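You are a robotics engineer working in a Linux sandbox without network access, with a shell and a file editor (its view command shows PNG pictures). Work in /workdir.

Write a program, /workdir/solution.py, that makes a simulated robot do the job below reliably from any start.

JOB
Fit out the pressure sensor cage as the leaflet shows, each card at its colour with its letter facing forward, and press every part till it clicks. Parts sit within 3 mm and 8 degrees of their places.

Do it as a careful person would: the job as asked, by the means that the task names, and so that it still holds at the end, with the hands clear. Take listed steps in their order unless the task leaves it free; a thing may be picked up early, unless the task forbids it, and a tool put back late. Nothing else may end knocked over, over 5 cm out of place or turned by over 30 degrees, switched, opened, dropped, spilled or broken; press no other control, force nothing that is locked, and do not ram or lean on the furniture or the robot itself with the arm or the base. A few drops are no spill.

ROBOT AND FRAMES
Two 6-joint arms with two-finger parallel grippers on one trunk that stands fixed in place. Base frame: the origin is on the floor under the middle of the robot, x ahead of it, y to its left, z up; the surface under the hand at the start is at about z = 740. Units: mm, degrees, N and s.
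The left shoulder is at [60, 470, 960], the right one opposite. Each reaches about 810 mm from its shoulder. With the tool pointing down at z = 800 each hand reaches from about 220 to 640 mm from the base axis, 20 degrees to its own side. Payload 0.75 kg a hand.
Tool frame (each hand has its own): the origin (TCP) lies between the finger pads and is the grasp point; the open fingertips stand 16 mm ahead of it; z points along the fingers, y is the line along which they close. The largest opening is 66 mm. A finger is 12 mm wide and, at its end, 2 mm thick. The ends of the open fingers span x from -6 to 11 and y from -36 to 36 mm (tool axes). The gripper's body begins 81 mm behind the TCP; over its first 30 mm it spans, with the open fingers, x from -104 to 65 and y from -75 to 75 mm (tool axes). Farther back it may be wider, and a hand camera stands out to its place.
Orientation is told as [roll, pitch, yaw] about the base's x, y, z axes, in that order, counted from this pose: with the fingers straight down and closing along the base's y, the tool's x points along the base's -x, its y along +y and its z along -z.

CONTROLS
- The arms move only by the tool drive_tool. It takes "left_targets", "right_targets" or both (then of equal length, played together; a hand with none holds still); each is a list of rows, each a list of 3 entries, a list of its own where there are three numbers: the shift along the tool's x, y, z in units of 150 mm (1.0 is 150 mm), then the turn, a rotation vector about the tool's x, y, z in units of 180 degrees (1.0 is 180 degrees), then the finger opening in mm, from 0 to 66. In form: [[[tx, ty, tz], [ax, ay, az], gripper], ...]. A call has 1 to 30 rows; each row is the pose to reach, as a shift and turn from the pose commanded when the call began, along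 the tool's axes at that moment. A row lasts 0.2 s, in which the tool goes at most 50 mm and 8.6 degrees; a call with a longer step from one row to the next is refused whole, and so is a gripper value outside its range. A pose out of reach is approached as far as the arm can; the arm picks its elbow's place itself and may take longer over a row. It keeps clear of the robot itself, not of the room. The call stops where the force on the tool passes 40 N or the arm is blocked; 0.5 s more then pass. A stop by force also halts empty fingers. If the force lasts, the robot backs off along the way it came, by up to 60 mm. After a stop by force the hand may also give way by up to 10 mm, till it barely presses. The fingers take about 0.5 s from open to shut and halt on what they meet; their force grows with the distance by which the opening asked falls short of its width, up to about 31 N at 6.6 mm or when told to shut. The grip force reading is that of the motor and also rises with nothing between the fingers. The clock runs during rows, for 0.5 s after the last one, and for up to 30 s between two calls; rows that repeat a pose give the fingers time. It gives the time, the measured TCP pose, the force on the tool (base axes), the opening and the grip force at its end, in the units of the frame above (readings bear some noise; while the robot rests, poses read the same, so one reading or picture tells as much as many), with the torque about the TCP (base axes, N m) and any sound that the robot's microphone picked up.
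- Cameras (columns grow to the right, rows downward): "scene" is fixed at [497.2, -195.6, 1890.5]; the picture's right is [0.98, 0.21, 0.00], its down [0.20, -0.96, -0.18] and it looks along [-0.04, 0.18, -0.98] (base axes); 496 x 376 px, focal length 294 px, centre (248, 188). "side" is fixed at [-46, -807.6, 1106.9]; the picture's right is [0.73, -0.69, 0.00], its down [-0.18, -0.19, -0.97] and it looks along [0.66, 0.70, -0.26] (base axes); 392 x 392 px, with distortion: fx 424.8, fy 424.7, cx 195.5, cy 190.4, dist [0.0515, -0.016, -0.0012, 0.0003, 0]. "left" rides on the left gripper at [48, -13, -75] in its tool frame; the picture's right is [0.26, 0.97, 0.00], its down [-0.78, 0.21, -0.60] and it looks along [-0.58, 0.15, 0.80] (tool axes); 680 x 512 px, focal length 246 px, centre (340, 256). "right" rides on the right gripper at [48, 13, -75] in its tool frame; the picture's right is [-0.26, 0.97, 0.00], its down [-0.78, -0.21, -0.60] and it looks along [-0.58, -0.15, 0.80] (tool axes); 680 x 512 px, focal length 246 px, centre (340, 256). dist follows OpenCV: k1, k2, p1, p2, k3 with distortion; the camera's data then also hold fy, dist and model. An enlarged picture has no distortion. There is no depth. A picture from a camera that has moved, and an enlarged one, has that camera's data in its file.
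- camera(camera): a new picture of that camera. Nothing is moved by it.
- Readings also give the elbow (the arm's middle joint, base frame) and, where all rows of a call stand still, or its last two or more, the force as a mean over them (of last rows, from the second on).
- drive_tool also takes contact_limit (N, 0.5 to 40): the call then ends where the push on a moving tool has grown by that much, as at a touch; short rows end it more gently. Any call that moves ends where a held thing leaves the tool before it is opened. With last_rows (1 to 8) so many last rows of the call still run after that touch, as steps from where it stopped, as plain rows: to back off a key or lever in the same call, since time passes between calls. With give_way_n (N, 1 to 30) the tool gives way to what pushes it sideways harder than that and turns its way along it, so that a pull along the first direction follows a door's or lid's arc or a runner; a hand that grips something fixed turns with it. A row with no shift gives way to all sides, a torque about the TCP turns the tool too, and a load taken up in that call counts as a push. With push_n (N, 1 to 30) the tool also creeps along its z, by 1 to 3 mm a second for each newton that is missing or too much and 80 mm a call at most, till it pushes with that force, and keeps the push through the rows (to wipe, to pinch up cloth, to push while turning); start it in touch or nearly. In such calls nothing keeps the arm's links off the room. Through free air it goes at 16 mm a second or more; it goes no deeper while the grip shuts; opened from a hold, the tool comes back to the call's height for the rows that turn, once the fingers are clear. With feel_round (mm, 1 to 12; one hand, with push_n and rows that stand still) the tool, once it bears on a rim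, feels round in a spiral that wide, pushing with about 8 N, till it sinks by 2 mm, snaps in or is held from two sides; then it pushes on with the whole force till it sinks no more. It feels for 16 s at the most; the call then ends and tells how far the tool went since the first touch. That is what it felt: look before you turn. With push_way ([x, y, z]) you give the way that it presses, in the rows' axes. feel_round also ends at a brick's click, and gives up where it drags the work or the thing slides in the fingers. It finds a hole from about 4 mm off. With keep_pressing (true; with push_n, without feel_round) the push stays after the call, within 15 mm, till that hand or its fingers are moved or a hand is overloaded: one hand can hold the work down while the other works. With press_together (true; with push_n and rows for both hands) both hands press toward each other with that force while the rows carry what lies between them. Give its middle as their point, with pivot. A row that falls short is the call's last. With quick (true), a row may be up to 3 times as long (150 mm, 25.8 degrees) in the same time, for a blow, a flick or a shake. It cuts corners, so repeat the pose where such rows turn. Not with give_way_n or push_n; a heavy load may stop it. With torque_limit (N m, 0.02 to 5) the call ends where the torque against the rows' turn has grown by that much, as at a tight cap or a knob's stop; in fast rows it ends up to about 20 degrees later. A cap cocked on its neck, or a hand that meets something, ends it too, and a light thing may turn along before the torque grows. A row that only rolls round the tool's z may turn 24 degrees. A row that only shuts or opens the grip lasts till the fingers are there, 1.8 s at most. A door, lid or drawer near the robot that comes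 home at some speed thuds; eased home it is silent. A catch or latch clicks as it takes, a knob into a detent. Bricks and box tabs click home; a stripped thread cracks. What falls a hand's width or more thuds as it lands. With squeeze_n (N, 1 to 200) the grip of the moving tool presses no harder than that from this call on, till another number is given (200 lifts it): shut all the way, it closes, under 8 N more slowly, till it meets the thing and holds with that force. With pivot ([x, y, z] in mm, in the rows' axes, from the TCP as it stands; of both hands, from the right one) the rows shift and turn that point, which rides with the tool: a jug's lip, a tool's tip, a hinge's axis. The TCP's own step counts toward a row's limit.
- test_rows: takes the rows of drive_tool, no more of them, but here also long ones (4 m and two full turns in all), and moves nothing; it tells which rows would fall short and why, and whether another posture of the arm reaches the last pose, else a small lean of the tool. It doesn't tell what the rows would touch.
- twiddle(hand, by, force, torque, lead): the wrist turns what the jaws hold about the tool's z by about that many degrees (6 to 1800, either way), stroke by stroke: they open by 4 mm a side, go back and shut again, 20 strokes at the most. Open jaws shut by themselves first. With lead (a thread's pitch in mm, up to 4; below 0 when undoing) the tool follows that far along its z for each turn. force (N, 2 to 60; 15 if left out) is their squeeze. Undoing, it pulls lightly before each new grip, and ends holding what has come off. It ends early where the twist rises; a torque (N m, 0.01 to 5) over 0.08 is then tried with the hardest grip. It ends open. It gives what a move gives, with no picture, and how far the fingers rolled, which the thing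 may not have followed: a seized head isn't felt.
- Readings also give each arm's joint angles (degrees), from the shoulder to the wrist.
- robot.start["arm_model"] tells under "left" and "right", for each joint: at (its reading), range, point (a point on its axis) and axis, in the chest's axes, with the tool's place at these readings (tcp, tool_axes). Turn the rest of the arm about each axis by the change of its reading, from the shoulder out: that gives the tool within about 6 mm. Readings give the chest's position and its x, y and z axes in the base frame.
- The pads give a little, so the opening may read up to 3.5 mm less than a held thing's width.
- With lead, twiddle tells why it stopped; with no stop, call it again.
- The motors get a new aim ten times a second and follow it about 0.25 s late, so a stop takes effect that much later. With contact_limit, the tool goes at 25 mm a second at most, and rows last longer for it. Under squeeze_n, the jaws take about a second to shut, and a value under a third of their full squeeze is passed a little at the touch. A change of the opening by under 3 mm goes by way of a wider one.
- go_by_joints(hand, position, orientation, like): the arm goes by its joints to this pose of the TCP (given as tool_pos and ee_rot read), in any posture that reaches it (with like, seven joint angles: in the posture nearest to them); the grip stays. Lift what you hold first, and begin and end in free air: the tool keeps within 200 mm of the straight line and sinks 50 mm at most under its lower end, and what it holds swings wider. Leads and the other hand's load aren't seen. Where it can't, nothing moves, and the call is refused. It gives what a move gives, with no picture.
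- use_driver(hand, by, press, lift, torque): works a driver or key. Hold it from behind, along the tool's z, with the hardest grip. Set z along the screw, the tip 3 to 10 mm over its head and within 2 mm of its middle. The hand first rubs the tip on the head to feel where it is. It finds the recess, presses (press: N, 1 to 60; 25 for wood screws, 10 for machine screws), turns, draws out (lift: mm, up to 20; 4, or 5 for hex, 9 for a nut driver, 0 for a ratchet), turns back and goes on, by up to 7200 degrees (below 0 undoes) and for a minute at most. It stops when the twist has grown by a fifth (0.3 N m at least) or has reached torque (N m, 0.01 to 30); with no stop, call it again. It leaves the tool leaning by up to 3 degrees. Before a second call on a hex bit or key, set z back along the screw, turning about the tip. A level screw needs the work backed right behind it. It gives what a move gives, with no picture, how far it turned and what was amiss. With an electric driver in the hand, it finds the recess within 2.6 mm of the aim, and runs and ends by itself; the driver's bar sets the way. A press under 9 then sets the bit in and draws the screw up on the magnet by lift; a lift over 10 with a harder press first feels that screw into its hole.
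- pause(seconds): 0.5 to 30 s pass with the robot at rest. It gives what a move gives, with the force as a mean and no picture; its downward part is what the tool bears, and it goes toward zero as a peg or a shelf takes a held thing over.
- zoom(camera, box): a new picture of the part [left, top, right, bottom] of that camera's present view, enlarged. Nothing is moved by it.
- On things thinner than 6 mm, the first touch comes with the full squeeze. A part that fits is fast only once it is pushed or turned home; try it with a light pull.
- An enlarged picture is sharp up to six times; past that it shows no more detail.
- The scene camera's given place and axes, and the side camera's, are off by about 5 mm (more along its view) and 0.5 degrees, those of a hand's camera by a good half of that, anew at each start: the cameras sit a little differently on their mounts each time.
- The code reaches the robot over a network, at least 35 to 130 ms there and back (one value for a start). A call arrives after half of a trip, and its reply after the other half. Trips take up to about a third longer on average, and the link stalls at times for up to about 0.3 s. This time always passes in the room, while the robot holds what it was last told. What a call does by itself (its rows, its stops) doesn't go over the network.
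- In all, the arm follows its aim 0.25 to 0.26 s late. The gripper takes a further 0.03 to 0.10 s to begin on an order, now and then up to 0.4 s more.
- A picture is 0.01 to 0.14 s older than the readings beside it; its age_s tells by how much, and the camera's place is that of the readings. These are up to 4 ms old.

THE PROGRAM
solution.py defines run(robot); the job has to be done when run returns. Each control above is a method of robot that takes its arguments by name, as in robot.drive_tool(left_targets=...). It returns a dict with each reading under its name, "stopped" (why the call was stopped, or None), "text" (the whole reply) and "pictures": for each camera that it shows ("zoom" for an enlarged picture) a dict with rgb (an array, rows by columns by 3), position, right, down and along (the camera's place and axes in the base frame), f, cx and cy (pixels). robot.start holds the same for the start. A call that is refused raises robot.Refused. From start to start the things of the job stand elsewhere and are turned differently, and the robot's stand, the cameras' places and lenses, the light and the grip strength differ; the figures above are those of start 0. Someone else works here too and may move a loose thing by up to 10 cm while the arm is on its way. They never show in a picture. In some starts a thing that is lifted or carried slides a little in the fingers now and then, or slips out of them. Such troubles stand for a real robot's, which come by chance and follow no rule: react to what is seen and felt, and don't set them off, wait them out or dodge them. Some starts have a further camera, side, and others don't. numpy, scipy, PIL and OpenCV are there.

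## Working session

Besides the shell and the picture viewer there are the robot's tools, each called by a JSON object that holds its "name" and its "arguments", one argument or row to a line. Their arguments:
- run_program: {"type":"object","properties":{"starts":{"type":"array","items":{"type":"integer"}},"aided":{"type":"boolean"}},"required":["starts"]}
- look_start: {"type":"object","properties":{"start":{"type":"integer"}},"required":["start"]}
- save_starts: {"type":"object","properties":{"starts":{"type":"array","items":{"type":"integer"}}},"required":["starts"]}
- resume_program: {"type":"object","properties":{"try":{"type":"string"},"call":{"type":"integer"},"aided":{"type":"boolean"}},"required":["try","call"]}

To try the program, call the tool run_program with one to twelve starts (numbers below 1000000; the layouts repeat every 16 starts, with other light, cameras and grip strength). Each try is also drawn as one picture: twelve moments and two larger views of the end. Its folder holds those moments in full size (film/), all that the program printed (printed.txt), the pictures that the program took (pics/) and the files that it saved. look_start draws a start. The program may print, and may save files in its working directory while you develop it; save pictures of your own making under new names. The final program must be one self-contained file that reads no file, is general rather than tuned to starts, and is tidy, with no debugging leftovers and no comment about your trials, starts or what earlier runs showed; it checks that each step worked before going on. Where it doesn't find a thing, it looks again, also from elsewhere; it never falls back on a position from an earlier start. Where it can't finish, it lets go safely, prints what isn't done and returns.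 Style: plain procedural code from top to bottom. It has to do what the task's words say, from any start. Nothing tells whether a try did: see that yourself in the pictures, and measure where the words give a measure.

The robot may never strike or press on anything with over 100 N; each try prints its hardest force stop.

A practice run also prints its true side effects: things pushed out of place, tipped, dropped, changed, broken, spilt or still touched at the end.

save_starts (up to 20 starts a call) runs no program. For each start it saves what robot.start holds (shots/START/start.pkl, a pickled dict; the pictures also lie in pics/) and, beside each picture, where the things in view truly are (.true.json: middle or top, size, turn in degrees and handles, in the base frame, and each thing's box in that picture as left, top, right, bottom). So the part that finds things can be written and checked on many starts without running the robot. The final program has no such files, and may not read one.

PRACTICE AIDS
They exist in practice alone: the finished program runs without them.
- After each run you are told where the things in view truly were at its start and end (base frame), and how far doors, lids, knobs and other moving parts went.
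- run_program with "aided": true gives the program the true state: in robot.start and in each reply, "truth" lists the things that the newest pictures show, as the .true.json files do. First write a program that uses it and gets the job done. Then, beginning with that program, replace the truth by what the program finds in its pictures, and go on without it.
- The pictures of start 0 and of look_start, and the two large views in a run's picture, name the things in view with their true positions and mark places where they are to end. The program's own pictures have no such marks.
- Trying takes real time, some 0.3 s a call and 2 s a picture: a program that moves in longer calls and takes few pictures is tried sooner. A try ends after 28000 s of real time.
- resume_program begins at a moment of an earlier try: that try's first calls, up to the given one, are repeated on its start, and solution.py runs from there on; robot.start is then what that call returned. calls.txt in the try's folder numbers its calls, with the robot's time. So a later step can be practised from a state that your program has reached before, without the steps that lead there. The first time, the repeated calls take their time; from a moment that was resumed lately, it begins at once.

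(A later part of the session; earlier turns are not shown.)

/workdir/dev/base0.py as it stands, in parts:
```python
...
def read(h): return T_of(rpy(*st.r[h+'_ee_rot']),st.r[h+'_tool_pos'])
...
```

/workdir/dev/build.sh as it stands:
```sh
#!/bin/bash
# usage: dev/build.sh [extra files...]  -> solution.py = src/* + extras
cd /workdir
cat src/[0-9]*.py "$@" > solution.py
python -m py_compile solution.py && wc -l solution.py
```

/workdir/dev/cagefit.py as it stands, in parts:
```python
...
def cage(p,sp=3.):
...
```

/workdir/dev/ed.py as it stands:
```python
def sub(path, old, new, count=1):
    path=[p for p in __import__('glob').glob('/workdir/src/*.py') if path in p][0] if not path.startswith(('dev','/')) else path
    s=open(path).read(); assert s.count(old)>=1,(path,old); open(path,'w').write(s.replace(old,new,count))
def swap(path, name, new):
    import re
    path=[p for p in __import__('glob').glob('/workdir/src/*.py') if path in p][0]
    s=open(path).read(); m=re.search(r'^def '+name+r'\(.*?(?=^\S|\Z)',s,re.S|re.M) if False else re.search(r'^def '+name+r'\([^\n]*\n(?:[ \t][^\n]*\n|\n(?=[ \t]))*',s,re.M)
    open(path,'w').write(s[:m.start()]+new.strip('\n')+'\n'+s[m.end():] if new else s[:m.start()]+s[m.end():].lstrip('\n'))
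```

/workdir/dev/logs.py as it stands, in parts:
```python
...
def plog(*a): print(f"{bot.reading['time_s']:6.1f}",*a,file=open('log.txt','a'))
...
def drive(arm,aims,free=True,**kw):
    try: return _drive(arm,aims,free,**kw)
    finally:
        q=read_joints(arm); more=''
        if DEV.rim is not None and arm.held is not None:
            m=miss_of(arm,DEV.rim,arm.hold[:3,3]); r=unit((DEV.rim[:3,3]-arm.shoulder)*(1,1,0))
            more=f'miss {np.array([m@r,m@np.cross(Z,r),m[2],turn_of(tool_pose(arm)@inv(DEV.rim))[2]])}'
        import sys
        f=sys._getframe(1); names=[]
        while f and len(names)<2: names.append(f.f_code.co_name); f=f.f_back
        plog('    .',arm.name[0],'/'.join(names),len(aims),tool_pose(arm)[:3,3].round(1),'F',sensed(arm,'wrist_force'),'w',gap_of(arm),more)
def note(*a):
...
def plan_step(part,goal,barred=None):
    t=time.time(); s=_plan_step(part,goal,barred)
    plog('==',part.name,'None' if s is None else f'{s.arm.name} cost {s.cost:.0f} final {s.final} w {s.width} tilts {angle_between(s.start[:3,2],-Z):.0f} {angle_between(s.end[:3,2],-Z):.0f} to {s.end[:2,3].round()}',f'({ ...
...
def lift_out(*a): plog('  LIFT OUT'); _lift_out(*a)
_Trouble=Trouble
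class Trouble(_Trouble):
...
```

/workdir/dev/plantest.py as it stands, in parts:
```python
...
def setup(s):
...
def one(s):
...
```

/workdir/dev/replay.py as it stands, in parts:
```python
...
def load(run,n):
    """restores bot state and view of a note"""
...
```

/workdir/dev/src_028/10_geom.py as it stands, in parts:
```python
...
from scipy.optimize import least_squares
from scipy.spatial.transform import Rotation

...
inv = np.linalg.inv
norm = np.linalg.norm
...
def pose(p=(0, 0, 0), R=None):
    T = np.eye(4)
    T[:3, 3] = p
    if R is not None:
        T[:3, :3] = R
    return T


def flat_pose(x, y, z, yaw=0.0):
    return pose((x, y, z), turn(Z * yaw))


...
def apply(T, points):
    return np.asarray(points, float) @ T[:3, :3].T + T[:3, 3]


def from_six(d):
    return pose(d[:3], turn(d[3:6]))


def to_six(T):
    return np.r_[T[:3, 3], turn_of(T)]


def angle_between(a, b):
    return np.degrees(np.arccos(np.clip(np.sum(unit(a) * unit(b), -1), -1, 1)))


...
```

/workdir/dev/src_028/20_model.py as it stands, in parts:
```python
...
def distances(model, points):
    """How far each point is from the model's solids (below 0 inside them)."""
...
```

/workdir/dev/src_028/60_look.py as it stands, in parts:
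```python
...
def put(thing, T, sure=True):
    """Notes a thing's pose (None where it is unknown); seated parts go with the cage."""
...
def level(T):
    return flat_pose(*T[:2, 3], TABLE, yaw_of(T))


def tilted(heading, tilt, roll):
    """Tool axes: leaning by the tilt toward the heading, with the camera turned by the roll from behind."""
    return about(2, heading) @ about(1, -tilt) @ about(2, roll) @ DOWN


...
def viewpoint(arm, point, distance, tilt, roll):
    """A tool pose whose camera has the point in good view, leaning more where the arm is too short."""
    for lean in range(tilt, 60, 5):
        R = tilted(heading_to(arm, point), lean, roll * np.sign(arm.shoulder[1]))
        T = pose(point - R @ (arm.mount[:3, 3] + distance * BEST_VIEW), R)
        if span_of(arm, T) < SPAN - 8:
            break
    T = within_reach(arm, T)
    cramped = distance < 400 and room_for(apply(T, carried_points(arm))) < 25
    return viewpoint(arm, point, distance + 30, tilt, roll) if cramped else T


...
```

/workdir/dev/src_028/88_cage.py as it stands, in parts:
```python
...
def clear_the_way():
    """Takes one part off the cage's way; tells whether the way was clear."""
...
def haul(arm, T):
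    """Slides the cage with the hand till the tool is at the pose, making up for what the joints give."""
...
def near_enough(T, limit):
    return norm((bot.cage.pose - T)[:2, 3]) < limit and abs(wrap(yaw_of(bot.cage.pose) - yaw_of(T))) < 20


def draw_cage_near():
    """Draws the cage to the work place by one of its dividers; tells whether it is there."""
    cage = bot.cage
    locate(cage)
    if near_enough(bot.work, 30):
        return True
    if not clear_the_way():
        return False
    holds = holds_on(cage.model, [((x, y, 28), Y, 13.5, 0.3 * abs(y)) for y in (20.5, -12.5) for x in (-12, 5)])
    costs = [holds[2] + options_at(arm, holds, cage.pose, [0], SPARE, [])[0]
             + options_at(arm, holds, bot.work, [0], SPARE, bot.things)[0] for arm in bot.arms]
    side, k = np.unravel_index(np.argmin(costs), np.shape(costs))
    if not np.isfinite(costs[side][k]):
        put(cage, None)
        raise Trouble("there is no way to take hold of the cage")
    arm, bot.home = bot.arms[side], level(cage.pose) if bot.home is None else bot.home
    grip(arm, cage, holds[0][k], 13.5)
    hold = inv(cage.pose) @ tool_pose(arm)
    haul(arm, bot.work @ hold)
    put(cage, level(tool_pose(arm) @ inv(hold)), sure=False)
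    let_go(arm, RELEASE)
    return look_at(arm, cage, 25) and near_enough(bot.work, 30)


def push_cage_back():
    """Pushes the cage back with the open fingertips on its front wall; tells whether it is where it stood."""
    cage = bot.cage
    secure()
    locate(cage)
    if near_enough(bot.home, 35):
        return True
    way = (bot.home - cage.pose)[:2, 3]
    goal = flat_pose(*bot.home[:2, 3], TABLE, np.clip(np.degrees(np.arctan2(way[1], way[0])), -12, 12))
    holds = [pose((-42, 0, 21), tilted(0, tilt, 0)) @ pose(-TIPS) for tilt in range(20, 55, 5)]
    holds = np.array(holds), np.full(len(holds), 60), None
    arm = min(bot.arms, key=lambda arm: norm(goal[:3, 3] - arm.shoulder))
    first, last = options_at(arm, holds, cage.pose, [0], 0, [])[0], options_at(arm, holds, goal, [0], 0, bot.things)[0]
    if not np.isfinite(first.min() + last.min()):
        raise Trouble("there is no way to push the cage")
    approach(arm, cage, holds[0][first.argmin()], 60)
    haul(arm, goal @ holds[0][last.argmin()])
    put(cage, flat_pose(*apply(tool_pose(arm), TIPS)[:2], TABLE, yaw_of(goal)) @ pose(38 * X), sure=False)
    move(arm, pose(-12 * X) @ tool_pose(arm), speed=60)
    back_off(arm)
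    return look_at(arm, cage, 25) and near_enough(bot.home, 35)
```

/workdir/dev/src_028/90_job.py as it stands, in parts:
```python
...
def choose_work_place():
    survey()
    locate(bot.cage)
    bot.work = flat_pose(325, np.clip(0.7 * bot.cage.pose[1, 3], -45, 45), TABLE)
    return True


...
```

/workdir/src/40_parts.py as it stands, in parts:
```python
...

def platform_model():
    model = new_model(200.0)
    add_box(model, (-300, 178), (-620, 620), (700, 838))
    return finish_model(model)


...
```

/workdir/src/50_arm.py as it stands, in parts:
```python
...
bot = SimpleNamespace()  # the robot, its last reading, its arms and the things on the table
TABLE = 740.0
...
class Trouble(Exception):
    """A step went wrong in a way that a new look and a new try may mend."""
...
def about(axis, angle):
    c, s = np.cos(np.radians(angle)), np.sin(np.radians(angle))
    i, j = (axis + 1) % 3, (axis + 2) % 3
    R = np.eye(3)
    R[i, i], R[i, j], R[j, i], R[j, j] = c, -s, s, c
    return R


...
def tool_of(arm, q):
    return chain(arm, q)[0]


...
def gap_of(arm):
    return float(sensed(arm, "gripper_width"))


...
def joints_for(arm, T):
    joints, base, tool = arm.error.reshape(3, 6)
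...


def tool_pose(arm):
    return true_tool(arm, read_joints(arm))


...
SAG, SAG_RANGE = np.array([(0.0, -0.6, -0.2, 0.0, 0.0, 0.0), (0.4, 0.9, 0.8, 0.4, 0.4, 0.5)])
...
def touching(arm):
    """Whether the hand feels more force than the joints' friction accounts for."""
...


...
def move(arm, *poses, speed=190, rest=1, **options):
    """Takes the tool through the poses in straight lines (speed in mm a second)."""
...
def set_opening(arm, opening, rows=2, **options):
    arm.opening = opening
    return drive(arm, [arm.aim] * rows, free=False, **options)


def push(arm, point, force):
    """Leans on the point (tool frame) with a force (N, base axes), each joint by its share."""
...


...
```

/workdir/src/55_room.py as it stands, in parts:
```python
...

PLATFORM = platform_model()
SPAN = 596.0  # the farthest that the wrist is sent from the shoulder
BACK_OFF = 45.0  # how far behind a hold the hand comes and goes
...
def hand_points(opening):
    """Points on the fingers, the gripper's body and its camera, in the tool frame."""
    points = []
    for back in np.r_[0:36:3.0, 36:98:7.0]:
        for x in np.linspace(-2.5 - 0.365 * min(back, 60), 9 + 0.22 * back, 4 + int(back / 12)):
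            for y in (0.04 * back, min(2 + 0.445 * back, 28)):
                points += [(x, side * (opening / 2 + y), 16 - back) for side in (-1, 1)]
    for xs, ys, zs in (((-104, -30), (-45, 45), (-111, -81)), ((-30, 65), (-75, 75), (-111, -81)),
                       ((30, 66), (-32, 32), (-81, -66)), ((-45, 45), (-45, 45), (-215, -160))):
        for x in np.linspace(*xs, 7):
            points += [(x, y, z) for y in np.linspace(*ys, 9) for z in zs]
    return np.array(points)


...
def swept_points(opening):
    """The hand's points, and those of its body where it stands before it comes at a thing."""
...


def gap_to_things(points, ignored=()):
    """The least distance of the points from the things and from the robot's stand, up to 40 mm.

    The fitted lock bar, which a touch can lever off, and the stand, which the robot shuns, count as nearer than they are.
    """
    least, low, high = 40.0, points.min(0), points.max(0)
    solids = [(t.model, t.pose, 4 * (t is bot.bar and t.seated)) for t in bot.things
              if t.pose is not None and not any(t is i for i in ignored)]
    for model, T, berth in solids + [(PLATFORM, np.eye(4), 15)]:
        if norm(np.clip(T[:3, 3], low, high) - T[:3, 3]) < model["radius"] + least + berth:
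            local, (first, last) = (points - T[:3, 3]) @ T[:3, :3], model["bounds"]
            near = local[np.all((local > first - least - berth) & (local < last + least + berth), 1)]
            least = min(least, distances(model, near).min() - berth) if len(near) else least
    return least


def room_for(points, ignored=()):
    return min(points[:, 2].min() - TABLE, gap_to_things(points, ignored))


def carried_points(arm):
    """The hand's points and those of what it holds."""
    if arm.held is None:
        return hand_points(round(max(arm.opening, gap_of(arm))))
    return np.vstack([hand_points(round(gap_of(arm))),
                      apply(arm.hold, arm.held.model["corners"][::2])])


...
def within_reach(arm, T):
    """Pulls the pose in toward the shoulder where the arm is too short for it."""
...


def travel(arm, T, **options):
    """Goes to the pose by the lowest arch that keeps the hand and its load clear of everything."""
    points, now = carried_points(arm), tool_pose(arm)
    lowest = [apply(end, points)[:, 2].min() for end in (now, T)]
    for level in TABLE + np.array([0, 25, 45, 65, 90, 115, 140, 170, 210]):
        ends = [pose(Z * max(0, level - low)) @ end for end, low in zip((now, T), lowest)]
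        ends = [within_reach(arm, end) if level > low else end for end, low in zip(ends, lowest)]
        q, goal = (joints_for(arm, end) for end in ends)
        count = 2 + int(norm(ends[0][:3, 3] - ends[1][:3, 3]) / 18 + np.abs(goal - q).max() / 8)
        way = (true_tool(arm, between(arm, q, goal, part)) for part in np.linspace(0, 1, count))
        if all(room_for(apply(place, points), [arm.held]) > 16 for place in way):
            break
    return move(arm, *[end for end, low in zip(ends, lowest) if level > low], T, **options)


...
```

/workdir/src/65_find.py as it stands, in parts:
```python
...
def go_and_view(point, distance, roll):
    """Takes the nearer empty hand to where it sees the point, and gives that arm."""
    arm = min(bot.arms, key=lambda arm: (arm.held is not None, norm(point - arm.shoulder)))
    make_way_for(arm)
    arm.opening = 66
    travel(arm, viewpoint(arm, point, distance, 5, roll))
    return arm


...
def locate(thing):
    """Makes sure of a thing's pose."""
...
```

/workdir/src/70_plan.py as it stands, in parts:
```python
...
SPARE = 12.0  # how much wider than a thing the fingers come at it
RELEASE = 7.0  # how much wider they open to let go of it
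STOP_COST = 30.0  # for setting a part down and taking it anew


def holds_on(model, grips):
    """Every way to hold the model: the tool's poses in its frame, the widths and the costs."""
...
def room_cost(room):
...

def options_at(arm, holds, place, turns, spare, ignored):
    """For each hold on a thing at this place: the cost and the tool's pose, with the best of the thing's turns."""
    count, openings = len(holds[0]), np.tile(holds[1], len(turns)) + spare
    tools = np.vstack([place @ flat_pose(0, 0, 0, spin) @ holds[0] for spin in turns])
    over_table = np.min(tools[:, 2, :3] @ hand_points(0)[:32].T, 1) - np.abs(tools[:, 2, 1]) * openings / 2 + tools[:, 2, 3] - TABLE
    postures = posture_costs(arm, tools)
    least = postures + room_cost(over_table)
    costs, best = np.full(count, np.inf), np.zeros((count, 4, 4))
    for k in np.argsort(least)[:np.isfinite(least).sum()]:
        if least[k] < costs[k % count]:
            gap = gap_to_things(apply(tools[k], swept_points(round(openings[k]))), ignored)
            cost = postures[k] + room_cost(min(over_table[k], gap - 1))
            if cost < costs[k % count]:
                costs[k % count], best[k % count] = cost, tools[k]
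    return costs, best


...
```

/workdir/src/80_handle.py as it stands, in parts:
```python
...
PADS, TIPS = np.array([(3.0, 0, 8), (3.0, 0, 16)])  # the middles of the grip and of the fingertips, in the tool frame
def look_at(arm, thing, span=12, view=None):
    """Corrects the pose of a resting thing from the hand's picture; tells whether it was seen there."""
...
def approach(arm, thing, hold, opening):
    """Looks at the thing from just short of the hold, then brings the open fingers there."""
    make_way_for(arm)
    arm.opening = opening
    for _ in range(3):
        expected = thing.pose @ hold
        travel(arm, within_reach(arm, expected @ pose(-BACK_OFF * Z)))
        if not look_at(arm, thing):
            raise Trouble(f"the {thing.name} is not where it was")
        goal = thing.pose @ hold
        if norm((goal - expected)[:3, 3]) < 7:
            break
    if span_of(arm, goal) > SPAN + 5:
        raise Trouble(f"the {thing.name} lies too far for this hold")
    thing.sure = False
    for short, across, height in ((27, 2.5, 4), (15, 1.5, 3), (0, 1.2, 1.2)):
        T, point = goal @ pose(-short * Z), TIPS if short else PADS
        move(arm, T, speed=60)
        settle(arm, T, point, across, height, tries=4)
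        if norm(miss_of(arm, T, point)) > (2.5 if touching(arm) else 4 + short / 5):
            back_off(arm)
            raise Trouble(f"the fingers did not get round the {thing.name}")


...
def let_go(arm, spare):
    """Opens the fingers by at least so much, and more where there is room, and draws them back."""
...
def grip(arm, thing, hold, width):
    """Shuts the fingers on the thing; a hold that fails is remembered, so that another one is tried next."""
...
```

```bash
cd /workdir && cat > /tmp/p1.py <<'EOF'
__name__='x'; exec(open('dev/plantest.py').read())
setup(2)
p=bot.parts[10]; print(p.pose.round(2), bot.cage.pose[:3,3], [ (t.name,t.pose[:3,3].round()) for t in bot.parts if t.pose is not None and norm(t.pose[:3,3]-p.pose[:3,3])<120])
print([t for t in json.load(open('shots/2/pics/000_scene.true.json'))['things'] if t['name'] in('terminal block','sensor cage')])
EOF
OMP_NUM_THREADS=1 python /tmp/p1.py | cut -c1-700
```

```text
[[  0.97  -0.22   0.   396.  ]
 [  0.22   0.97   0.    -1.  ]
 [  0.     0.     1.   740.  ]
 [  0.     0.     0.     1.  ]] [335.  -27.3 740. ] [('filter of the red card', array([400., -74., 740.])), ('terminal block', array([396.,  -1., 740.]))]
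[{'name': 'sensor cage', 'centre': [583.0, -39.0, 766.0], 'size': [280.0, 113.0, 52.0], 'yaw': -91.0, 'tilt': 0, 'foot_top_z': [740.0, 792.0], 'box': [180, 141, 225, 226]}, {'name': 'terminal block', 'centre': [396.0, -1.0, 758.0], 'size': [16.0, 32.0, 36.0], 'yaw': -77.0, 'tilt': 0, 'foot_top_z': [740.0, 776.0], 'box': [252, 194, 263, 202]}]
```

```bash
cd /workdir && python - <<'EOF'
exec(open('dev/ed.py').read())
sub('70_','min(over_table[k], gap - 1)','min(over_table[k], gap)')
sub('dev/logs.py',"'w',gap_of(arm),more)","'w',gap_of(arm),more,*(['sag',(arm.aim-q-arm.slack).round(1)] if free and names[1] in('travel','back_off') else []))")
sub('dev/logs.py',"_Trouble=Trouble","""_learn_sag=learn_sag
def learn_sag(arm):
    a=arm.aim; _learn_sag(arm)
    if np.abs(a-arm.aim).max()>.05: plog('    . RESYNC',arm.name,(a-arm.aim).round(2))
_Trouble=Trouble""")
EOF
cat > /tmp/p2.py <<'EOF'
__name__='x'; exec(open('dev/plantest.py').read())
setup(11)
p=bot.parts[11]
for xy in ((385,-272),(481,-159)):
  for dz in (0,-.7):
    p.pose=flat_pose(*xy,740+dz,0)@p.rests[2]
    for k in range(4):
        t=time.time(); st=plan_step(p,bot.cage.pose@p.seat)
        if st is None: print('NONE',xy,dz); break
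        print(xy,dz,f"[{st.arm.name[0]}{st.cost:.0f} t{angle_between(st.start[:3,2],-Z):.0f}/{angle_between(st.end[:3,2],-Z):.0f} {time.time()-t:.0f}s]")
        p.pose=st.end@inv(st.hold)
        if st.final: break
EOF
OMP_NUM_THREADS=1 python /tmp/p2.py
```

```text
(385, -272) 0 [r110 t50/40 21s]
(385, -272) 0 [r39 t65/25 9s]
(385, -272) -0.7 [r112 t50/40 22s]
(385, -272) -0.7 [r39 t65/25 9s]
(481, -159) 0 [r117 t35/55 24s]
(481, -159) 0 [r39 t65/25 9s]
(481, -159) -0.7 [r119 t35/55 25s]
(481, -159) -0.7 [r39 t65/25 9s]
```

```bash
cd /workdir && python - <<'EOF'
exec(open('dev/ed.py').read())
sub('10_','from scipy.spatial.transform','from scipy.spatial import ConvexHull\nfrom scipy.spatial.transform')
sub('70_','hand_points(0)[:32].T','HULL.T')
sub('70_','''STOP_COST = 30.0  # for setting a part down and taking it anew
''','''STOP_COST = 30.0  # for setting a part down and taking it anew
HULL = hand_points(0)[ConvexHull(hand_points(0)).vertices]  # the outermost points of the shut hand
''')
EOF
OMP_NUM_THREADS=1 python /tmp/p2.py & OMP_NUM_THREADS=1 timeout 500 python - <<'EOF'
__name__='x'; exec(open('dev/plantest.py').read())
for s in (3,6,9,13): print(one(s),flush=True)
EOF
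wait
```

```text
L3: red yel gre blu bla loc fil fil fil[r81 t0/0][r36 t40/50] fil[r62 t50/50] ter[r56 t15/15][l17 t15/15] fus[r16 t20/20 12s]
(385, -272) 0 [r113 t50/40 18s]
(385, -272) 0 [r41 t40/50 8s]
(385, -272) -0.7 [r115 t50/40 18s]
(385, -272) -0.7 [r41 t40/50 9s]
(481, -159) 0 [r126 t35/55 20s]
(481, -159) 0 [r41 t40/50 9s]
(481, -159) -0.7 [r129 t35/55 20s]
(481, -159) -0.7 [r41 t40/50 9s]
L6: red yel[l18 t10/10] gre blu[l17 t15/15] bla[l22 t25/25] loc fil fil fil[r21 t40/40] fil ter[r147 t0/0 9s][r102 t55/35 9s][l16 t20/20] fus[r93 t0/0 23s][r41 t40/50 10s]
L9: red yel gre blu bla[l67 t15/15 11s][l19 t10/10] loc fil fil fil fil ter[r143 t30/60 9s][r56 t15/15][l17 t15/15] fus
L13: red yel[l18 t10/10] gre blu[l17 t15/15] bla[l55 t40/40 11s] loc[r51 t35/35] fil fil fil fil ter[r56 t15/15][l16 t20/20] fus[r52 t38/55 24s]
```

```bash
cd /workdir && python - <<'EOF'
exec(open('dev/ed.py').read())
swap('55_','carried_points','''def carried_points(arm, opening):
    """The points of the hand, opened at least so far, and those of what it holds."""
    points = hand_points(round(max(opening, gap_of(arm))))
    return points if arm.held is None else np.vstack([points, apply(arm.hold, arm.held.model["corners"][::2])])
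''')
sub('55_','''def travel(arm, T, **options):
    """Goes to the pose by the lowest arch that keeps the hand and its load clear of everything."""
    points, now = carried_points(arm), tool_pose(arm)
''','''def travel(arm, T, opening=0, **options):
    """Goes to the pose by the lowest arch that keeps the hand and its load clear; a new opening is taken once it is up."""
    points, now = carried_points(arm, opening), tool_pose(arm)
''')
sub('55_','''    return move(arm, *[end for end, low in zip(ends, lowest) if level > low], T, **options)
''','''    arch = [end for end, low in zip(ends, lowest) if level > low]
    if opening > arm.opening and level > lowest[0]:
        move(arm, arch.pop(0), rest=0)
    arm.opening = opening or arm.opening
    return move(arm, *arch, T, **options)
''')
sub('60_','carried_points(arm))','carried_points(arm, 66))')
sub('65_','''    arm.opening = 66
    travel(arm, viewpoint(arm, point, distance, 5, roll))''','''    travel(arm, viewpoint(arm, point, distance, 5, roll), 66)''')
sub('80_','''    arm.opening = opening
    for _ in range(3):''','''    for _ in range(3):''')
sub('80_','travel(arm, within_reach(arm, expected @ pose(-BACK_OFF * Z)))','travel(arm, within_reach(arm, expected @ pose(-BACK_OFF * Z)), opening)')
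EOF
grep -n "arm.opening" src/*.py; dev/build.sh dev/logs.py
```

```text
src/50_arm.py:147:        rows = [[list(d[:3] / 150), list(d[3:] / 180), float(arm.opening)] for d in steps[:count]]
src/50_arm.py:216:    arm.opening = opening
src/55_room.py:91:    if opening > arm.opening and level > lowest[0]:
src/55_room.py:93:    arm.opening = opening or arm.opening
src/80_handle.py:177:    elif arm.opening == 0:
2055 solution.py
```

{"name": "run_program", "arguments": {
  "starts": [72,73,74,75,76,77,78,79]
}}

```text
start 72: the program ran to its end; ended at 864 s after 591 calls; force stops 0; side effects: none; picture: runs/030_start72/film.png
truly, at the start (base frame, mm): sensor cage middle [584.0, 46.0, 766.0], turned -93.0 degrees; red sensor card middle [588.0, 420.0, 785.0], turned -90.0 degrees; yellow sensor card middle [588.0, 320.0, 785.0], turned -90.0 degrees; green sensor card middle [588.0, 470.0, 785.0], turned -90.0 degrees; blue sensor card middle [588.0, 370.0, 785.0], turned -90.0 degrees; black controller card middle [667.0, 269.0, 781.0], turned 75.0 degrees; lock bar middle [729.0, -272.0, 762.0], turned -58.0 degrees; line filter middle [533.0, -362.0, 765.0], turned 100.0 degrees; line filter middle [654.0, -428.0, 757.0], turned 122.0 degrees; line filter middle [553.0, -437.0, 757.0], turned 113.0 degrees; line filter middle [413.0, -230.0, 757.0], turned -143.0 degrees; terminal block middle [512.0, -229.0, 766.0], turned -139.0 degrees; fuse carrier middle [611.0, -374.0, 765.0], turned 97.0 degrees; parts board middle [578.0, -250.0, 753.0], turned -90.0 degrees
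truly, at the end (base frame, mm): sensor cage middle [588.0, 41.0, 766.0], turned -88.0 degrees; red sensor card middle [590.0, 110.0, 791.0], turned -88.0 degrees; yellow sensor card middle [592.0, 78.0, 791.0], turned -88.0 degrees; green sensor card middle [593.0, 45.0, 791.0], turned -88.0 degrees; blue sensor card middle [594.0, 12.0, 791.0], turned -88.0 degrees; black controller card middle [596.0, -25.0, 787.0], turned -87.0 degrees; lock bar middle [569.0, 40.0, 798.0], turned -88.0 degrees; line filter middle [604.0, 78.0, 837.0], turned 146.0 degrees; line filter middle [605.0, 46.0, 837.0], turned 168.0 degrees; line filter middle [606.0, 12.0, 837.0], turned 144.0 degrees; line filter middle [602.0, 110.0, 837.0], turned 76.0 degrees; terminal block middle [588.0, 161.0, 772.0], turned -87.0 degrees; fuse carrier middle [598.0, -79.0, 773.0], turned -129.0 degrees
Trouble: the cage is not where it was.
Trouble: the fingers did not get round the lock bar.
All parts are fitted and have clicked.

start 73: the program ran to its end; ended at 381 s after 427 calls; force stops 0; side effects: none; picture: runs/030_start73/film.png
truly, at the start (base frame, mm): sensor cage middle [578.0, 10.0, 766.0], turned -90.0 degrees; red sensor card middle [575.0, 373.0, 785.0], turned -92.0 degrees; yellow sensor card middle [572.0, 273.0, 785.0], turned -92.0 degrees; green sensor card middle [576.0, 423.0, 785.0], turned -92.0 degrees; blue sensor card middle [574.0, 323.0, 785.0], turned -92.0 degrees; black controller card middle [628.0, 206.0, 781.0], turned 152.0 degrees; lock bar middle [412.0, -435.0, 757.0], turned -18.0 degrees; line filter middle [516.0, -185.0, 765.0], turned 50.0 degrees; line filter middle [397.0, -196.0, 757.0], turned -122.0 degrees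; line filter middle [541.0, -295.0, 765.0], turned 173.0 degrees; line filter middle [690.0, -292.0, 765.0], turned -177.0 degrees; terminal block middle [726.0, -398.0, 756.0], turned -109.0 degrees; fuse carrier middle [489.0, -141.0, 757.0], turned 20.0 degrees; parts board middle [578.0, -300.0, 753.0], turned -90.0 degrees; parts board middle [564.0, 323.0, 750.0], turned -92.0 degrees
truly, at the end (base frame, mm): sensor cage middle [578.0, 10.0, 766.0], turned -90.0 degrees; red sensor card middle [575.0, 373.0, 785.0], turned -92.0 degrees; yellow sensor card middle [572.0, 273.0, 785.0], turned -92.0 degrees; green sensor card middle [576.0, 423.0, 785.0], turned -92.0 degrees; blue sensor card middle [574.0, 323.0, 785.0], turned -92.0 degrees; black controller card middle [628.0, 206.0, 781.0], turned 152.0 degrees; lock bar middle [412.0, -435.0, 757.0], turned -18.0 degrees; line filter middle [516.0, -185.0, 765.0], turned 50.0 degrees; line filter middle [397.0, -196.0, 757.0], turned -122.0 degrees; line filter middle [541.0, -295.0, 765.0], turned 173.0 degrees; line filter middle [690.0, -292.0, 765.0], turned -177.0 degrees; terminal block middle [726.0, -398.0, 756.0], turned -109.0 degrees; fuse carrier middle [343.0, -298.0, 757.0], turned 30.0 degrees
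Trouble: there is no way to take hold of the cage.
Trouble: there is no way to take hold of the cage.
Trouble: there is no way to take hold of the cage.
Trouble: there is no way to take hold of the cage.
Trouble: there is no way to take hold of the cage.
Trouble: there is no way to take hold of the cage.
Trouble: there is no way to take hold of the cage.
Trouble: there is no way to take hold of the cage.
Trouble: there is no way to take hold of the cage.
Trouble: there is no way to take hold of the cage.
Trouble: there is no way to take hold of the cage.
Trouble: there is no way to take hold of the cage.
Trouble: there is no way to take hold of the cage.
Trouble: there is no way to take hold of the cage.
Trouble: there is no way to take hold of the cage.
Trouble: there is no way to take hold of the cage.
Trouble: there is no way to take hold of the cage.
Trouble: there is no way to take hold of the cage.
Trouble: there is no way to take hold of the cage.
Not done: the red card is not fitted; the yellow card is not fitted; the green card is not fitted; the blue card is not fitted; the black card is not fitted; the lock bar is not fitted; the filter of the red card is not fitted; the filter of the yellow card is not fitted; the filter of the green card is not fitted; the filter of the blue card is not fitted; the terminal block is not fitted; the fuse carrier is not fitted.

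start 74: the program ran to its end; ended at 364 s after 425 calls; force stops 0; side effects: none; picture: runs/030_start74/film.png
truly, at the start (base frame, mm): sensor cage middle [582.0, 13.0, 766.0], turned -91.0 degrees; red sensor card middle [588.0, 370.0, 785.0], turned -90.0 degrees; yellow sensor card middle [588.0, 270.0, 785.0], turned -90.0 degrees; green sensor card middle [588.0, 420.0, 785.0], turned -90.0 degrees; blue sensor card middle [588.0, 320.0, 785.0], turned -90.0 degrees; black controller card middle [678.0, 252.0, 781.0], turned -172.0 degrees; lock bar middle [658.0, -300.0, 765.0], turned -90.0 degrees; line filter middle [696.0, -351.0, 765.0], turned 45.0 degrees; line filter middle [486.0, -139.0, 757.0], turned -23.0 degrees; line filter middle [462.0, -207.0, 765.0], turned 90.0 degrees; line filter middle [365.0, -156.0, 757.0], turned -123.0 degrees; terminal block middle [495.0, -404.0, 766.0], turned -90.0 degrees; fuse carrier middle [545.0, -467.0, 757.0], turned -78.0 degrees; parts board middle [578.0, -300.0, 753.0], turned -90.0 degrees; parts board middle [578.0, 320.0, 750.0], turned -90.0 degrees
truly, at the end (base frame, mm): sensor cage middle [582.0, 13.0, 766.0], turned -91.0 degrees; red sensor card middle [588.0, 370.0, 785.0], turned -90.0 degrees; yellow sensor card middle [588.0, 270.0, 785.0], turned -90.0 degrees; green sensor card middle [588.0, 420.0, 785.0], turned -90.0 degrees; blue sensor card middle [588.0, 320.0, 785.0], turned -90.0 degrees; black controller card middle [678.0, 252.0, 781.0], turned -172.0 degrees; lock bar middle [658.0, -300.0, 765.0], turned -90.0 degrees; line filter middle [696.0, -351.0, 765.0], turned 45.0 degrees; line filter middle [330.0, -308.0, 757.0], turned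 -16.0 degrees; line filter middle [462.0, -207.0, 765.0], turned 90.0 degrees; line filter middle [308.0, -257.0, 757.0], turned -113.0 degrees; terminal block middle [495.0, -404.0, 766.0], turned -90.0 degrees; fuse carrier middle [545.0, -467.0, 757.0], turned -78.0 degrees
Trouble: there is no way to take hold of the cage.
Trouble: there is no way to take hold of the cage.
Trouble: there is no way to take hold of the cage.
Trouble: there is no way to take hold of the cage.
Trouble: there is no way to take hold of the cage.
Trouble: there is no way to take hold of the cage.
Trouble: there is no way to take hold of the cage.
Trouble: there is no way to take hold of the cage.
Trouble: there is no way to take hold of the cage.
Trouble: there is no way to take hold of the cage.
Trouble: there is no way to take hold of the cage.
Trouble: there is no way to take hold of the cage.
Trouble: there is no way to take hold of the cage.
Trouble: there is no way to take hold of the cage.
Trouble: there is no way to take hold of the cage.
Trouble: there is no way to take hold of the cage.
Trouble: there is no way to take hold of the cage.
Trouble: there is no way to take hold of the cage.
Not done: the red card is not fitted; the yellow card is not fitted; the green card is not fitted; the blue card is not fitted; the black card is not fitted; the lock bar is not fitted; the filter of the red card is not fitted; the filter of the yellow card is not fitted; the filter of the green card is not fitted; the filter of the blue card is not fitted; the terminal block is not fitted; the fuse carrier is not fitted.

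start 75: the program ran to its end; ended at 819 s after 605 calls; force stops 0; side effects: none; picture: runs/030_start75/film.png
truly, at the start (base frame, mm): sensor cage middle [584.0, 18.0, 766.0], turned -88.0 degrees; red sensor card middle [587.0, 364.0, 785.0], turned -89.0 degrees; yellow sensor card middle [589.0, 264.0, 785.0], turned -89.0 degrees; green sensor card middle [586.0, 414.0, 785.0], turned -89.0 degrees; blue sensor card middle [588.0, 314.0, 785.0], turned -89.0 degrees; black controller card middle [590.0, 212.0, 781.0], turned -89.0 degrees; lock bar middle [709.0, -242.0, 764.0], turned 180.0 degrees; line filter middle [469.0, -381.0, 765.0], turned -174.0 degrees; line filter middle [370.0, -139.0, 757.0], turned 178.0 degrees; line filter middle [576.0, -282.0, 765.0], turned 25.0 degrees; line filter middle [515.0, -491.0, 757.0], turned -60.0 degrees; terminal block middle [433.0, -111.0, 758.0], turned -134.0 degrees; fuse carrier middle [509.0, -305.0, 765.0], turned -27.0 degrees; parts board middle [578.0, -300.0, 753.0], turned -90.0 degrees
truly, at the end (base frame, mm): sensor cage middle [583.0, 18.0, 766.0], turned -90.0 degrees; red sensor card middle [588.0, 88.0, 791.0], turned -90.0 degrees; yellow sensor card middle [588.0, 55.0, 791.0], turned -90.0 degrees; green sensor card middle [588.0, 22.0, 791.0], turned -90.0 degrees; blue sensor card middle [588.0, -11.0, 791.0], turned -90.0 degrees; black controller card middle [588.0, -47.0, 788.0], turned -91.0 degrees; lock bar middle [564.0, 18.0, 798.0], turned -90.0 degrees; line filter middle [600.0, 21.0, 837.0], turned -133.0 degrees; line filter middle [600.0, 55.0, 837.0], turned -159.0 degrees; line filter middle [600.0, 87.0, 837.0], turned 51.0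 degrees; line filter middle [600.0, -11.0, 837.0], turned -4.0 degrees; terminal block middle [589.0, 138.0, 772.0], turned -90.0 degrees; fuse carrier middle [588.0, -102.0, 773.0], turned 84.0 degrees
Trouble: there is no way to take hold of the cage.
Trouble: the filter of the blue card is not where it was.
All parts are fitted and have clicked.

start 76: the program ran to its end; ended at 763 s after 571 calls; force stops 0; side effects: none; picture: runs/030_start76/film.png
truly, at the start (base frame, mm): sensor cage middle [580.0, -59.0, 766.0], turned -85.0 degrees; red sensor card middle [588.0, 320.0, 785.0], turned -90.0 degrees; yellow sensor card middle [588.0, 220.0, 785.0], turned -90.0 degrees; green sensor card middle [588.0, 370.0, 785.0], turned -90.0 degrees; blue sensor card middle [588.0, 270.0, 785.0], turned -90.0 degrees; black controller card middle [588.0, 168.0, 781.0], turned -90.0 degrees; lock bar middle [484.0, -239.0, 765.0], turned -4.0 degrees; line filter middle [689.0, -129.0, 757.0], turned -82.0 degrees; line filter middle [400.0, -156.0, 757.0], turned 148.0 degrees; line filter middle [557.0, -514.0, 757.0], turned -150.0 degrees; line filter middle [490.0, -344.0, 765.0], turned 78.0 degrees; terminal block middle [778.0, -327.0, 758.0], turned 18.0 degrees; fuse carrier middle [608.0, -279.0, 765.0], turned -176.0 degrees; parts board middle [578.0, -350.0, 753.0], turned -90.0 degrees; parts board middle [578.0, 270.0, 750.0], turned -90.0 degrees
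truly, at the end (base frame, mm): sensor cage middle [323.0, -41.0, 766.0], turned -89.0 degrees; red sensor card middle [328.0, 29.0, 791.0], turned -89.0 degrees; yellow sensor card middle [328.0, -4.0, 791.0], turned -89.0 degrees; green sensor card middle [328.0, -37.0, 791.0], turned -89.0 degrees; blue sensor card middle [329.0, -71.0, 791.0], turned -89.0 degrees; black controller card middle [329.0, -106.0, 788.0], turned -89.0 degrees; lock bar middle [304.0, -41.0, 798.0], turned 91.0 degrees; line filter middle [339.0, 29.0, 837.0], turned 13.0 degrees; line filter middle [340.0, -72.0, 838.0], turned -165.0 degrees; line filter middle [340.0, -5.0, 837.0], turned -93.0 degrees; line filter middle [340.0, -38.0, 837.0], turned 119.0 degrees; terminal block middle [327.0, 79.0, 772.0], turned 91.0 degrees; fuse carrier middle [330.0, -161.0, 773.0], turned -95.0 degrees
Trouble: there is no way to push the cage.
Trouble: there is no way to push the cage.
Trouble: there is no way to push the cage.
Trouble: there is no way to push the cage.
Trouble: there is no way to push the cage.
Not done: the cage is not back where it stood.

start 77: the program ran to its end; ended at 750 s after 529 calls; force stops 0; side effects: none; picture: runs/030_start77/film.png
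truly, at the start (base frame, mm): sensor cage middle [578.0, -48.0, 766.0], turned -87.0 degrees; red sensor card middle [588.0, 320.0, 785.0], turned -90.0 degrees; yellow sensor card middle [588.0, 220.0, 785.0], turned -90.0 degrees; green sensor card middle [588.0, 370.0, 785.0], turned -90.0 degrees; blue sensor card middle [588.0, 270.0, 785.0], turned -90.0 degrees; black controller card middle [651.0, 149.0, 781.0], turned -144.0 degrees; lock bar middle [765.0, -421.0, 757.0], turned 90.0 degrees; line filter middle [686.0, -514.0, 757.0], turned 40.0 degrees; line filter middle [454.0, -107.0, 757.0], turned -8.0 degrees; line filter middle [604.0, -293.0, 765.0], turned -162.0 degrees; line filter middle [471.0, -367.0, 765.0], turned -49.0 degrees; terminal block middle [511.0, -241.0, 766.0], turned 104.0 degrees; fuse carrier middle [483.0, -214.0, 757.0], turned 158.0 degrees; parts board middle [577.0, -338.0, 753.0], turned -91.0 degrees; parts board middle [578.0, 270.0, 750.0], turned -90.0 degrees
truly, at the end (base frame, mm): sensor cage middle [580.0, -47.0, 766.0], turned -92.0 degrees; red sensor card middle [588.0, 22.0, 791.0], turned -93.0 degrees; yellow sensor card middle [587.0, -10.0, 791.0], turned -92.0 degrees; green sensor card middle [585.0, -44.0, 791.0], turned -92.0 degrees; blue sensor card middle [584.0, -77.0, 791.0], turned -92.0 degrees; black controller card middle [583.0, -113.0, 787.0], turned -92.0 degrees; lock bar middle [561.0, -47.0, 798.0], turned 88.0 degrees; line filter middle [596.0, -77.0, 837.0], turned 108.0 degrees; line filter middle [597.0, -44.0, 837.0], turned 19.0 degrees; line filter middle [600.0, 22.0, 837.0], turned -110.0 degrees; line filter middle [599.0, -11.0, 837.0], turned 5.0 degrees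; terminal block middle [590.0, 72.0, 772.0], turned -92.0 degrees; fuse carrier middle [580.0, -167.0, 773.0], turned -143.0 degrees
All parts are fitted and have clicked.

start 78: the program ran to its end; ended at 599 s after 453 calls; force stops 0; side effects: none; picture: runs/030_start78/film.png
truly, at the start (base frame, mm): sensor cage middle [577.0, -39.0, 766.0], turned -93.0 degrees; red sensor card middle [592.0, 329.0, 785.0], turned -91.0 degrees; yellow sensor card middle [590.0, 229.0, 785.0], turned -91.0 degrees; green sensor card middle [593.0, 379.0, 785.0], turned -91.0 degrees; blue sensor card middle [591.0, 279.0, 785.0], turned -91.0 degrees; black controller card middle [589.0, 177.0, 781.0], turned -91.0 degrees; lock bar middle [670.0, -436.0, 763.0], turned 125.0 degrees; line filter middle [467.0, -151.0, 757.0], turned -151.0 degrees; line filter middle [611.0, -284.0, 765.0], turned -62.0 degrees; line filter middle [558.0, -393.0, 765.0], turned 96.0 degrees; line filter middle [491.0, -272.0, 765.0], turned 170.0 degrees; terminal block middle [444.0, -257.0, 766.0], turned -9.0 degrees; fuse carrier middle [550.0, -281.0, 765.0], turned 67.0 degrees; parts board middle [531.0, -366.0, 753.0], turned -109.0 degrees
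truly, at the end (base frame, mm): sensor cage middle [580.0, -38.0, 766.0], turned -92.0 degrees; red sensor card middle [588.0, 31.0, 791.0], turned -92.0 degrees; yellow sensor card middle [587.0, -2.0, 791.0], turned -92.0 degrees; green sensor card middle [586.0, -35.0, 791.0], turned -92.0 degrees; blue sensor card middle [584.0, -68.0, 791.0], turned -92.0 degrees; black controller card middle [582.0, -104.0, 788.0], turned -92.0 degrees; lock bar middle [561.0, -38.0, 798.0], turned 88.0 degrees; line filter middle [596.0, -69.0, 837.0], turned -130.0 degrees; line filter middle [599.0, -3.0, 837.0], turned -9.0 degrees; line filter middle [600.0, 31.0, 837.0], turned 145.0 degrees; line filter middle [598.0, -36.0, 837.0], turned -153.0 degrees; terminal block middle [590.0, 81.0, 772.0], turned 87.0 degrees; fuse carrier middle [580.0, -159.0, 773.0], turned 163.0 degrees; parts board middle [531.0, -366.0, 753.0], turned -109.0 degrees
All parts are fitted and have clicked.

start 79: the program ran to its end; ended at 702 s after 531 calls; force stops 0; side effects: none; picture: runs/030_start79/film.png
truly, at the start (base frame, mm): sensor cage middle [578.0, -40.0, 766.0], turned -90.0 degrees; red sensor card middle [588.0, 320.0, 785.0], turned -90.0 degrees; yellow sensor card middle [588.0, 220.0, 785.0], turned -90.0 degrees; green sensor card middle [588.0, 370.0, 785.0], turned -90.0 degrees; blue sensor card middle [588.0, 270.0, 785.0], turned -90.0 degrees; black controller card middle [588.0, 168.0, 781.0], turned -90.0 degrees; lock bar middle [753.0, -371.0, 762.0], turned 28.0 degrees; line filter middle [677.0, -177.0, 757.0], turned -145.0 degrees; line filter middle [476.0, -278.0, 765.0], turned -60.0 degrees; line filter middle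 [436.0, -445.0, 757.0], turned -167.0 degrees; line filter middle [572.0, -374.0, 765.0], turned -141.0 degrees; terminal block middle [614.0, -269.0, 766.0], turned -17.0 degrees; fuse carrier middle [545.0, -438.0, 765.0], turned 165.0 degrees; parts board middle [578.0, -350.0, 753.0], turned -90.0 degrees
truly, at the end (base frame, mm): sensor cage middle [331.0, -29.0, 766.0], turned -91.0 degrees; red sensor card middle [338.0, 41.0, 791.0], turned -91.0 degrees; yellow sensor card middle [337.0, 8.0, 791.0], turned -90.0 degrees; green sensor card middle [337.0, -25.0, 791.0], turned -91.0 degrees; blue sensor card middle [336.0, -58.0, 791.0], turned -90.0 degrees; black controller card middle [335.0, -95.0, 787.0], turned -92.0 degrees; lock bar middle [312.0, -28.0, 798.0], turned 89.0 degrees; line filter middle [349.0, 8.0, 837.0], turned -35.0 degrees; line filter middle [349.0, 40.0, 837.0], turned 1.0 degrees; line filter middle [348.0, -57.0, 837.0], turned -127.0 degrees; line filter middle [349.0, -25.0, 837.0], turned -83.0 degrees; terminal block middle [338.0, 91.0, 772.0], turned 89.0 degrees; fuse carrier middle [334.0, -149.0, 773.0], turned -88.0 degrees
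Trouble: there is no way to push the cage.
Trouble: there is no way to push the cage.
Trouble: there is no way to push the cage.
Trouble: there is no way to push the cage.
Trouble: there is no way to push the cage.
Not done: the cage is not back where it stood.
```

```bash
cd /workdir && cat > /tmp/e2.py <<'EOF'
exec(open('dev/ed.py').read())
swap('40_','platform_model','')
sub('55_','PLATFORM = platform_model()\n','STAND = np.array([178.0, 838.0])  # the front and the top of the robot\'s stand\n')
swap('55_','gap_to_things','''def gap_to_things(points, ignored=()):
    """The least distance of the points from the things, up to 40 mm.

    The fitted lock bar, which a touch can lever off, counts as nearer than it is.
    """
    least, low, high = 40.0, points.min(0), points.max(0)
    for thing in (t for t in bot.things if t.pose is not None and not any(t is i for i in ignored)):
        model, T, berth = thing.model, thing.pose, 4 * (thing is bot.bar and thing.seated)
        if norm(np.clip(T[:3, 3], low, high) - T[:3, 3]) < model["radius"] + least + berth:
            local, (first, last) = (points - T[:3, 3]) @ T[:3, :3], model["bounds"]
            near = local[np.all((local > first - least - berth) & (local < last + least + berth), 1)]
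            least = min(least, distances(model, near).min() - berth) if len(near) else least
    return least


def gap_to_stand(points):
    return norm(np.maximum(points[:, ::2] - STAND, 0), axis=1).min()
''')
swap('55_','room_for','''def room_for(points, ignored=()):
    return min(points[:, 2].min() - TABLE, gap_to_stand(points), gap_to_things(points, ignored))


def room_at(arm, T, points, ignored):
    """The room for the points (tool frame) at this pose; the robot shuns its stand by the pose that it reads."""
    room = room_for(apply(T, points), ignored)
    return room if T[0, 3] > 430 else min(room, gap_to_stand(apply(tool_of(arm, joints_for(arm, T) + SAG), points)))
''')
sub('55_','((-104, -30), (-45, 45), (-111, -81))','((-112, -30), (-45, 45), (-111, -81))')
sub('55_','room_for(apply(place, points), [arm.held]) > 16','room_at(arm, place, points, [arm.held]) > 16')
sub('70_','''            gap = gap_to_things(apply(tools[k], swept_points(round(openings[k]))), ignored)
            cost = postures[k] + room_cost(min(over_table[k], gap))
''','''            cost = postures[k] + room_cost(room_at(arm, tools[k], swept_points(round(openings[k])), ignored))
''')
sub('70_','''    least = postures + room_cost(over_table)
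''','''    least = postures + room_cost(over_table) + 0.1
''')
sub('90_','flat_pose(325,','flat_pose(332,')
swap('88_','draw_cage_near','''def plan_draw():
    """The arm, the hold on one of the cage's dividers and the place, as near the work place as that hold allows."""
    cage = bot.cage
    holds = holds_on(cage.model, [((x, y, 28), Y, 13.5, 0.3 * abs(y)) for y in (53.5, 20.5, -12.5, -45.5) for x in (-12, 5)])
    way = to_six(inv(level(cage.pose)) @ bot.work)
    places = [level(cage.pose) @ from_six(part * way) for part in (1, 0.7, 0.4)]
    costs = np.array([holds[2] + options_at(arm, holds, cage.pose, [0], SPARE, [])[0]
                      + [30 * k + options_at(arm, holds, place, [0], SPARE, bot.things)[0] for k, place in enumerate(places)]
                      for arm in bot.arms])
    side, stop, k = np.unravel_index(costs.argmin(), costs.shape)
    if not np.isfinite(costs.min()):
        put(cage, None)
        raise Trouble("there is no way to take hold of the cage")
    return bot.arms[side], holds[0][k], places[stop]


def draw_cage_near():
    """Draws the cage toward the work place; tells whether it is there."""
    cage = bot.cage
    locate(cage)
    if near_enough(bot.work, 30):
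        return True
    if not clear_the_way():
        return False
    arm, hold, place = plan_draw()
    grip(arm, cage, hold, 13.5)
    bot.home, hold = level(cage.pose) if bot.home is None else bot.home, inv(cage.pose) @ tool_pose(arm)
    haul(arm, place @ hold)
    put(cage, level(tool_pose(arm) @ inv(hold)), sure=False)
    let_go(arm, RELEASE)
    return look_at(arm, cage, 25) and near_enough(bot.work, 30)


def plan_push(goal):
    """The arm and its holds, with the fingertips at the cage's front wall, at the beginning and at the end of the push."""
    holds = np.array([pose((-42, 0, 21), tilted(heading, tilt, 0) @ about(2, -heading)) @ pose(-TIPS)
                      for tilt in range(10, 60, 5) for heading in (0,)])
    options = holds, np.full(len(holds), 60), None
    costs = np.array([[options_at(arm, options, place, [0], 0, ignored)[0] for place, ignored in
                       ((bot.cage.pose, []), (goal, bot.things))] for arm in bot.arms])
    side = costs.min(2).sum(1).argmin()
    if not np.isfinite(costs[side].min(1).sum()):
        raise Trouble("there is no way to push the cage")
    return bot.arms[side], *holds[costs[side].argmin(1)]
'''.replace('''tilted(heading, tilt, 0) @ about(2, -heading)) @ pose(-TIPS)
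                      for tilt in range(10, 60, 5) for heading in (0,)])''','''tilted(0, tilt, 0)) @ pose(-TIPS) for tilt in range(10, 60, 5)])'''))
s=open('src/88_cage.py').read()
a=s.index('    holds = [pose((-42, 0, 21), tilted(0, tilt, 0)) @ pose(-TIPS) for tilt in range(20, 55, 5)]'); b=s.index('    put(cage, flat_pose(*apply(tool_pose(arm), TIPS)')
open('src/88_cage.py','w').write(s[:a]+'''    arm, first, last = plan_push(goal)
    approach(arm, cage, first, 60)
    haul(arm, goal @ last)
'''+s[b:])
EOF
python /tmp/e2.py; grep -n "PLATFORM\|platform" src/*.py
cat > dev/cagetest.py <<'EOF'
__name__='x'; exec(open('dev/plantest.py').read())
errs=[[pickle.load(open(f'{d}/sights_{a}.pkl','rb'))['error'] for a in('left','right')] for d in sorted(glob.glob('runs/0[23][0678]*')) if os.path.exists(d+'/sights_right.pkl')]
print(len(errs)); rng=np.random.RandomState(int(sys.argv[1]))
for n in range(int(sys.argv[2])):
    setup(0)
    for t in bot.things: t.pose=None
    for a,e in zip(bot.arms,errs[rng.randint(len(errs))]): a.error=e
    x,y,yaw=rng.uniform(490,680),rng.uniform(-150,150),rng.uniform(-20,20)
    home=flat_pose(x,y,TABLE,yaw); put(bot.cage,home); bot.work=flat_pose(332,np.clip(.7*y,-45,45),TABLE)
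    out=f'{x:.0f} {y:.0f} {yaw:.0f}:'
    try:
        for k in range(5):
            arm,hold,place=plan_draw(); T=bot.cage.pose@hold
            out+=f' {arm.name[0]} y{hold[1,3]:.0f} t{angle_between(T[:3,2],-Z):.0f} ->{place[0,3]:.0f}'; put(bot.cage,place)
            if near_enough(bot.work,30): break
        for p in bot.parts: p.seated=True
        put(bot.cage,bot.work@flat_pose(rng.uniform(-18,5),0,0,rng.uniform(-4,4))); way=(home-bot.cage.pose)[:2,3]
        goal=flat_pose(x,y,TABLE,np.clip(np.degrees(np.arctan2(way[1],way[0])),-12,12)); out+=f' | from {bot.cage.pose[0,3]:.0f}'
        arm,a,b=plan_push(goal); out+=f' push {arm.name[0]} t{angle_between(a[:3,2],-Z):.0f}/{angle_between(b[:3,2],-Z):.0f}'
    except Trouble as e: out+=' '+str(e).upper()
    print(out,flush=True)
EOF
OMP_NUM_THREADS=1 python dev/cagetest.py 1 30
```

```text
22
679 130 -15: l y20 t35 ->332 | from 337 push l t20/45
525 -46 -4: r y-12 t10 ->332 | from 326 push r t20/10
590 -17 -11: r y-46 t35 ->332 | from 326 push r t20/40
572 132 11: l y20 t5 ->332 | from 330 push l t20/10
654 99 13: l y54 t35 ->332 | from 320 push l t20/45
509 -24 18: r y-12 t15 ->332 | from 326 push r t20/15
517 85 -3: l y20 t0 ->332 | from 315 THERE IS NO WAY TO PUSH THE CAGE
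632 -66 12: r y-46 t35 ->332 | from 316 push r t20/45
508 121 -15: l y-12 t0 ->332 | from 326 push l t15/10
530 -70 -0: r y-12 t10 ->332 | from 315 push r t15/15
672 -72 -11: THERE IS NO WAY TO TAKE HOLD OF THE CAGE
622 -26 -18: THERE IS NO WAY TO TAKE HOLD OF THE CAGE
499 -108 12: r y-12 t0 ->332 | from 315 push r t15/10
516 -108 12: r y-12 t0 ->332 | from 323 push r t15/10
559 21 6: l y54 t25 ->332 | from 317 push l t20/35
633 -45 -9: r y-46 t40 ->332 | from 335 push r t20/45
492 -1 -17: l y20 t10 ->332 | from 332 push l t20/15
669 -36 11: THERE IS NO WAY TO TAKE HOLD OF THE CAGE
599 -149 5: r y-12 t10 ->332 | from 322 push r t20/10
625 -9 11: r y-46 t40 ->332 | from 325 push r t20/50
679 -98 -15: THERE IS NO WAY TO TAKE HOLD OF THE CAGE
526 -11 -11: r y-46 t15 ->332 | from 326 push r t20/25
589 -98 -4: r y-12 t15 ->332 | from 316 THERE IS NO WAY TO PUSH THE CAGE
545 -80 19: r y-12 t10 ->332 | from 320 push l t15/50
601 141 2: l y20 t10 ->332 | from 314 push l t15/15
626 34 -3: l y54 t35 ->332 | from 331 push l t20/45
559 -104 17: r y-12 t10 ->332 | from 335 push r t20/10
625 18 -19: l y20 t40 ->332 | from 316 push l t15/50
542 -128 -14: r y-12 t0 ->332 | from 318 push r t15/10
674 104 -10: l y20 t40 ->332 | from 325 push l t20/50
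```

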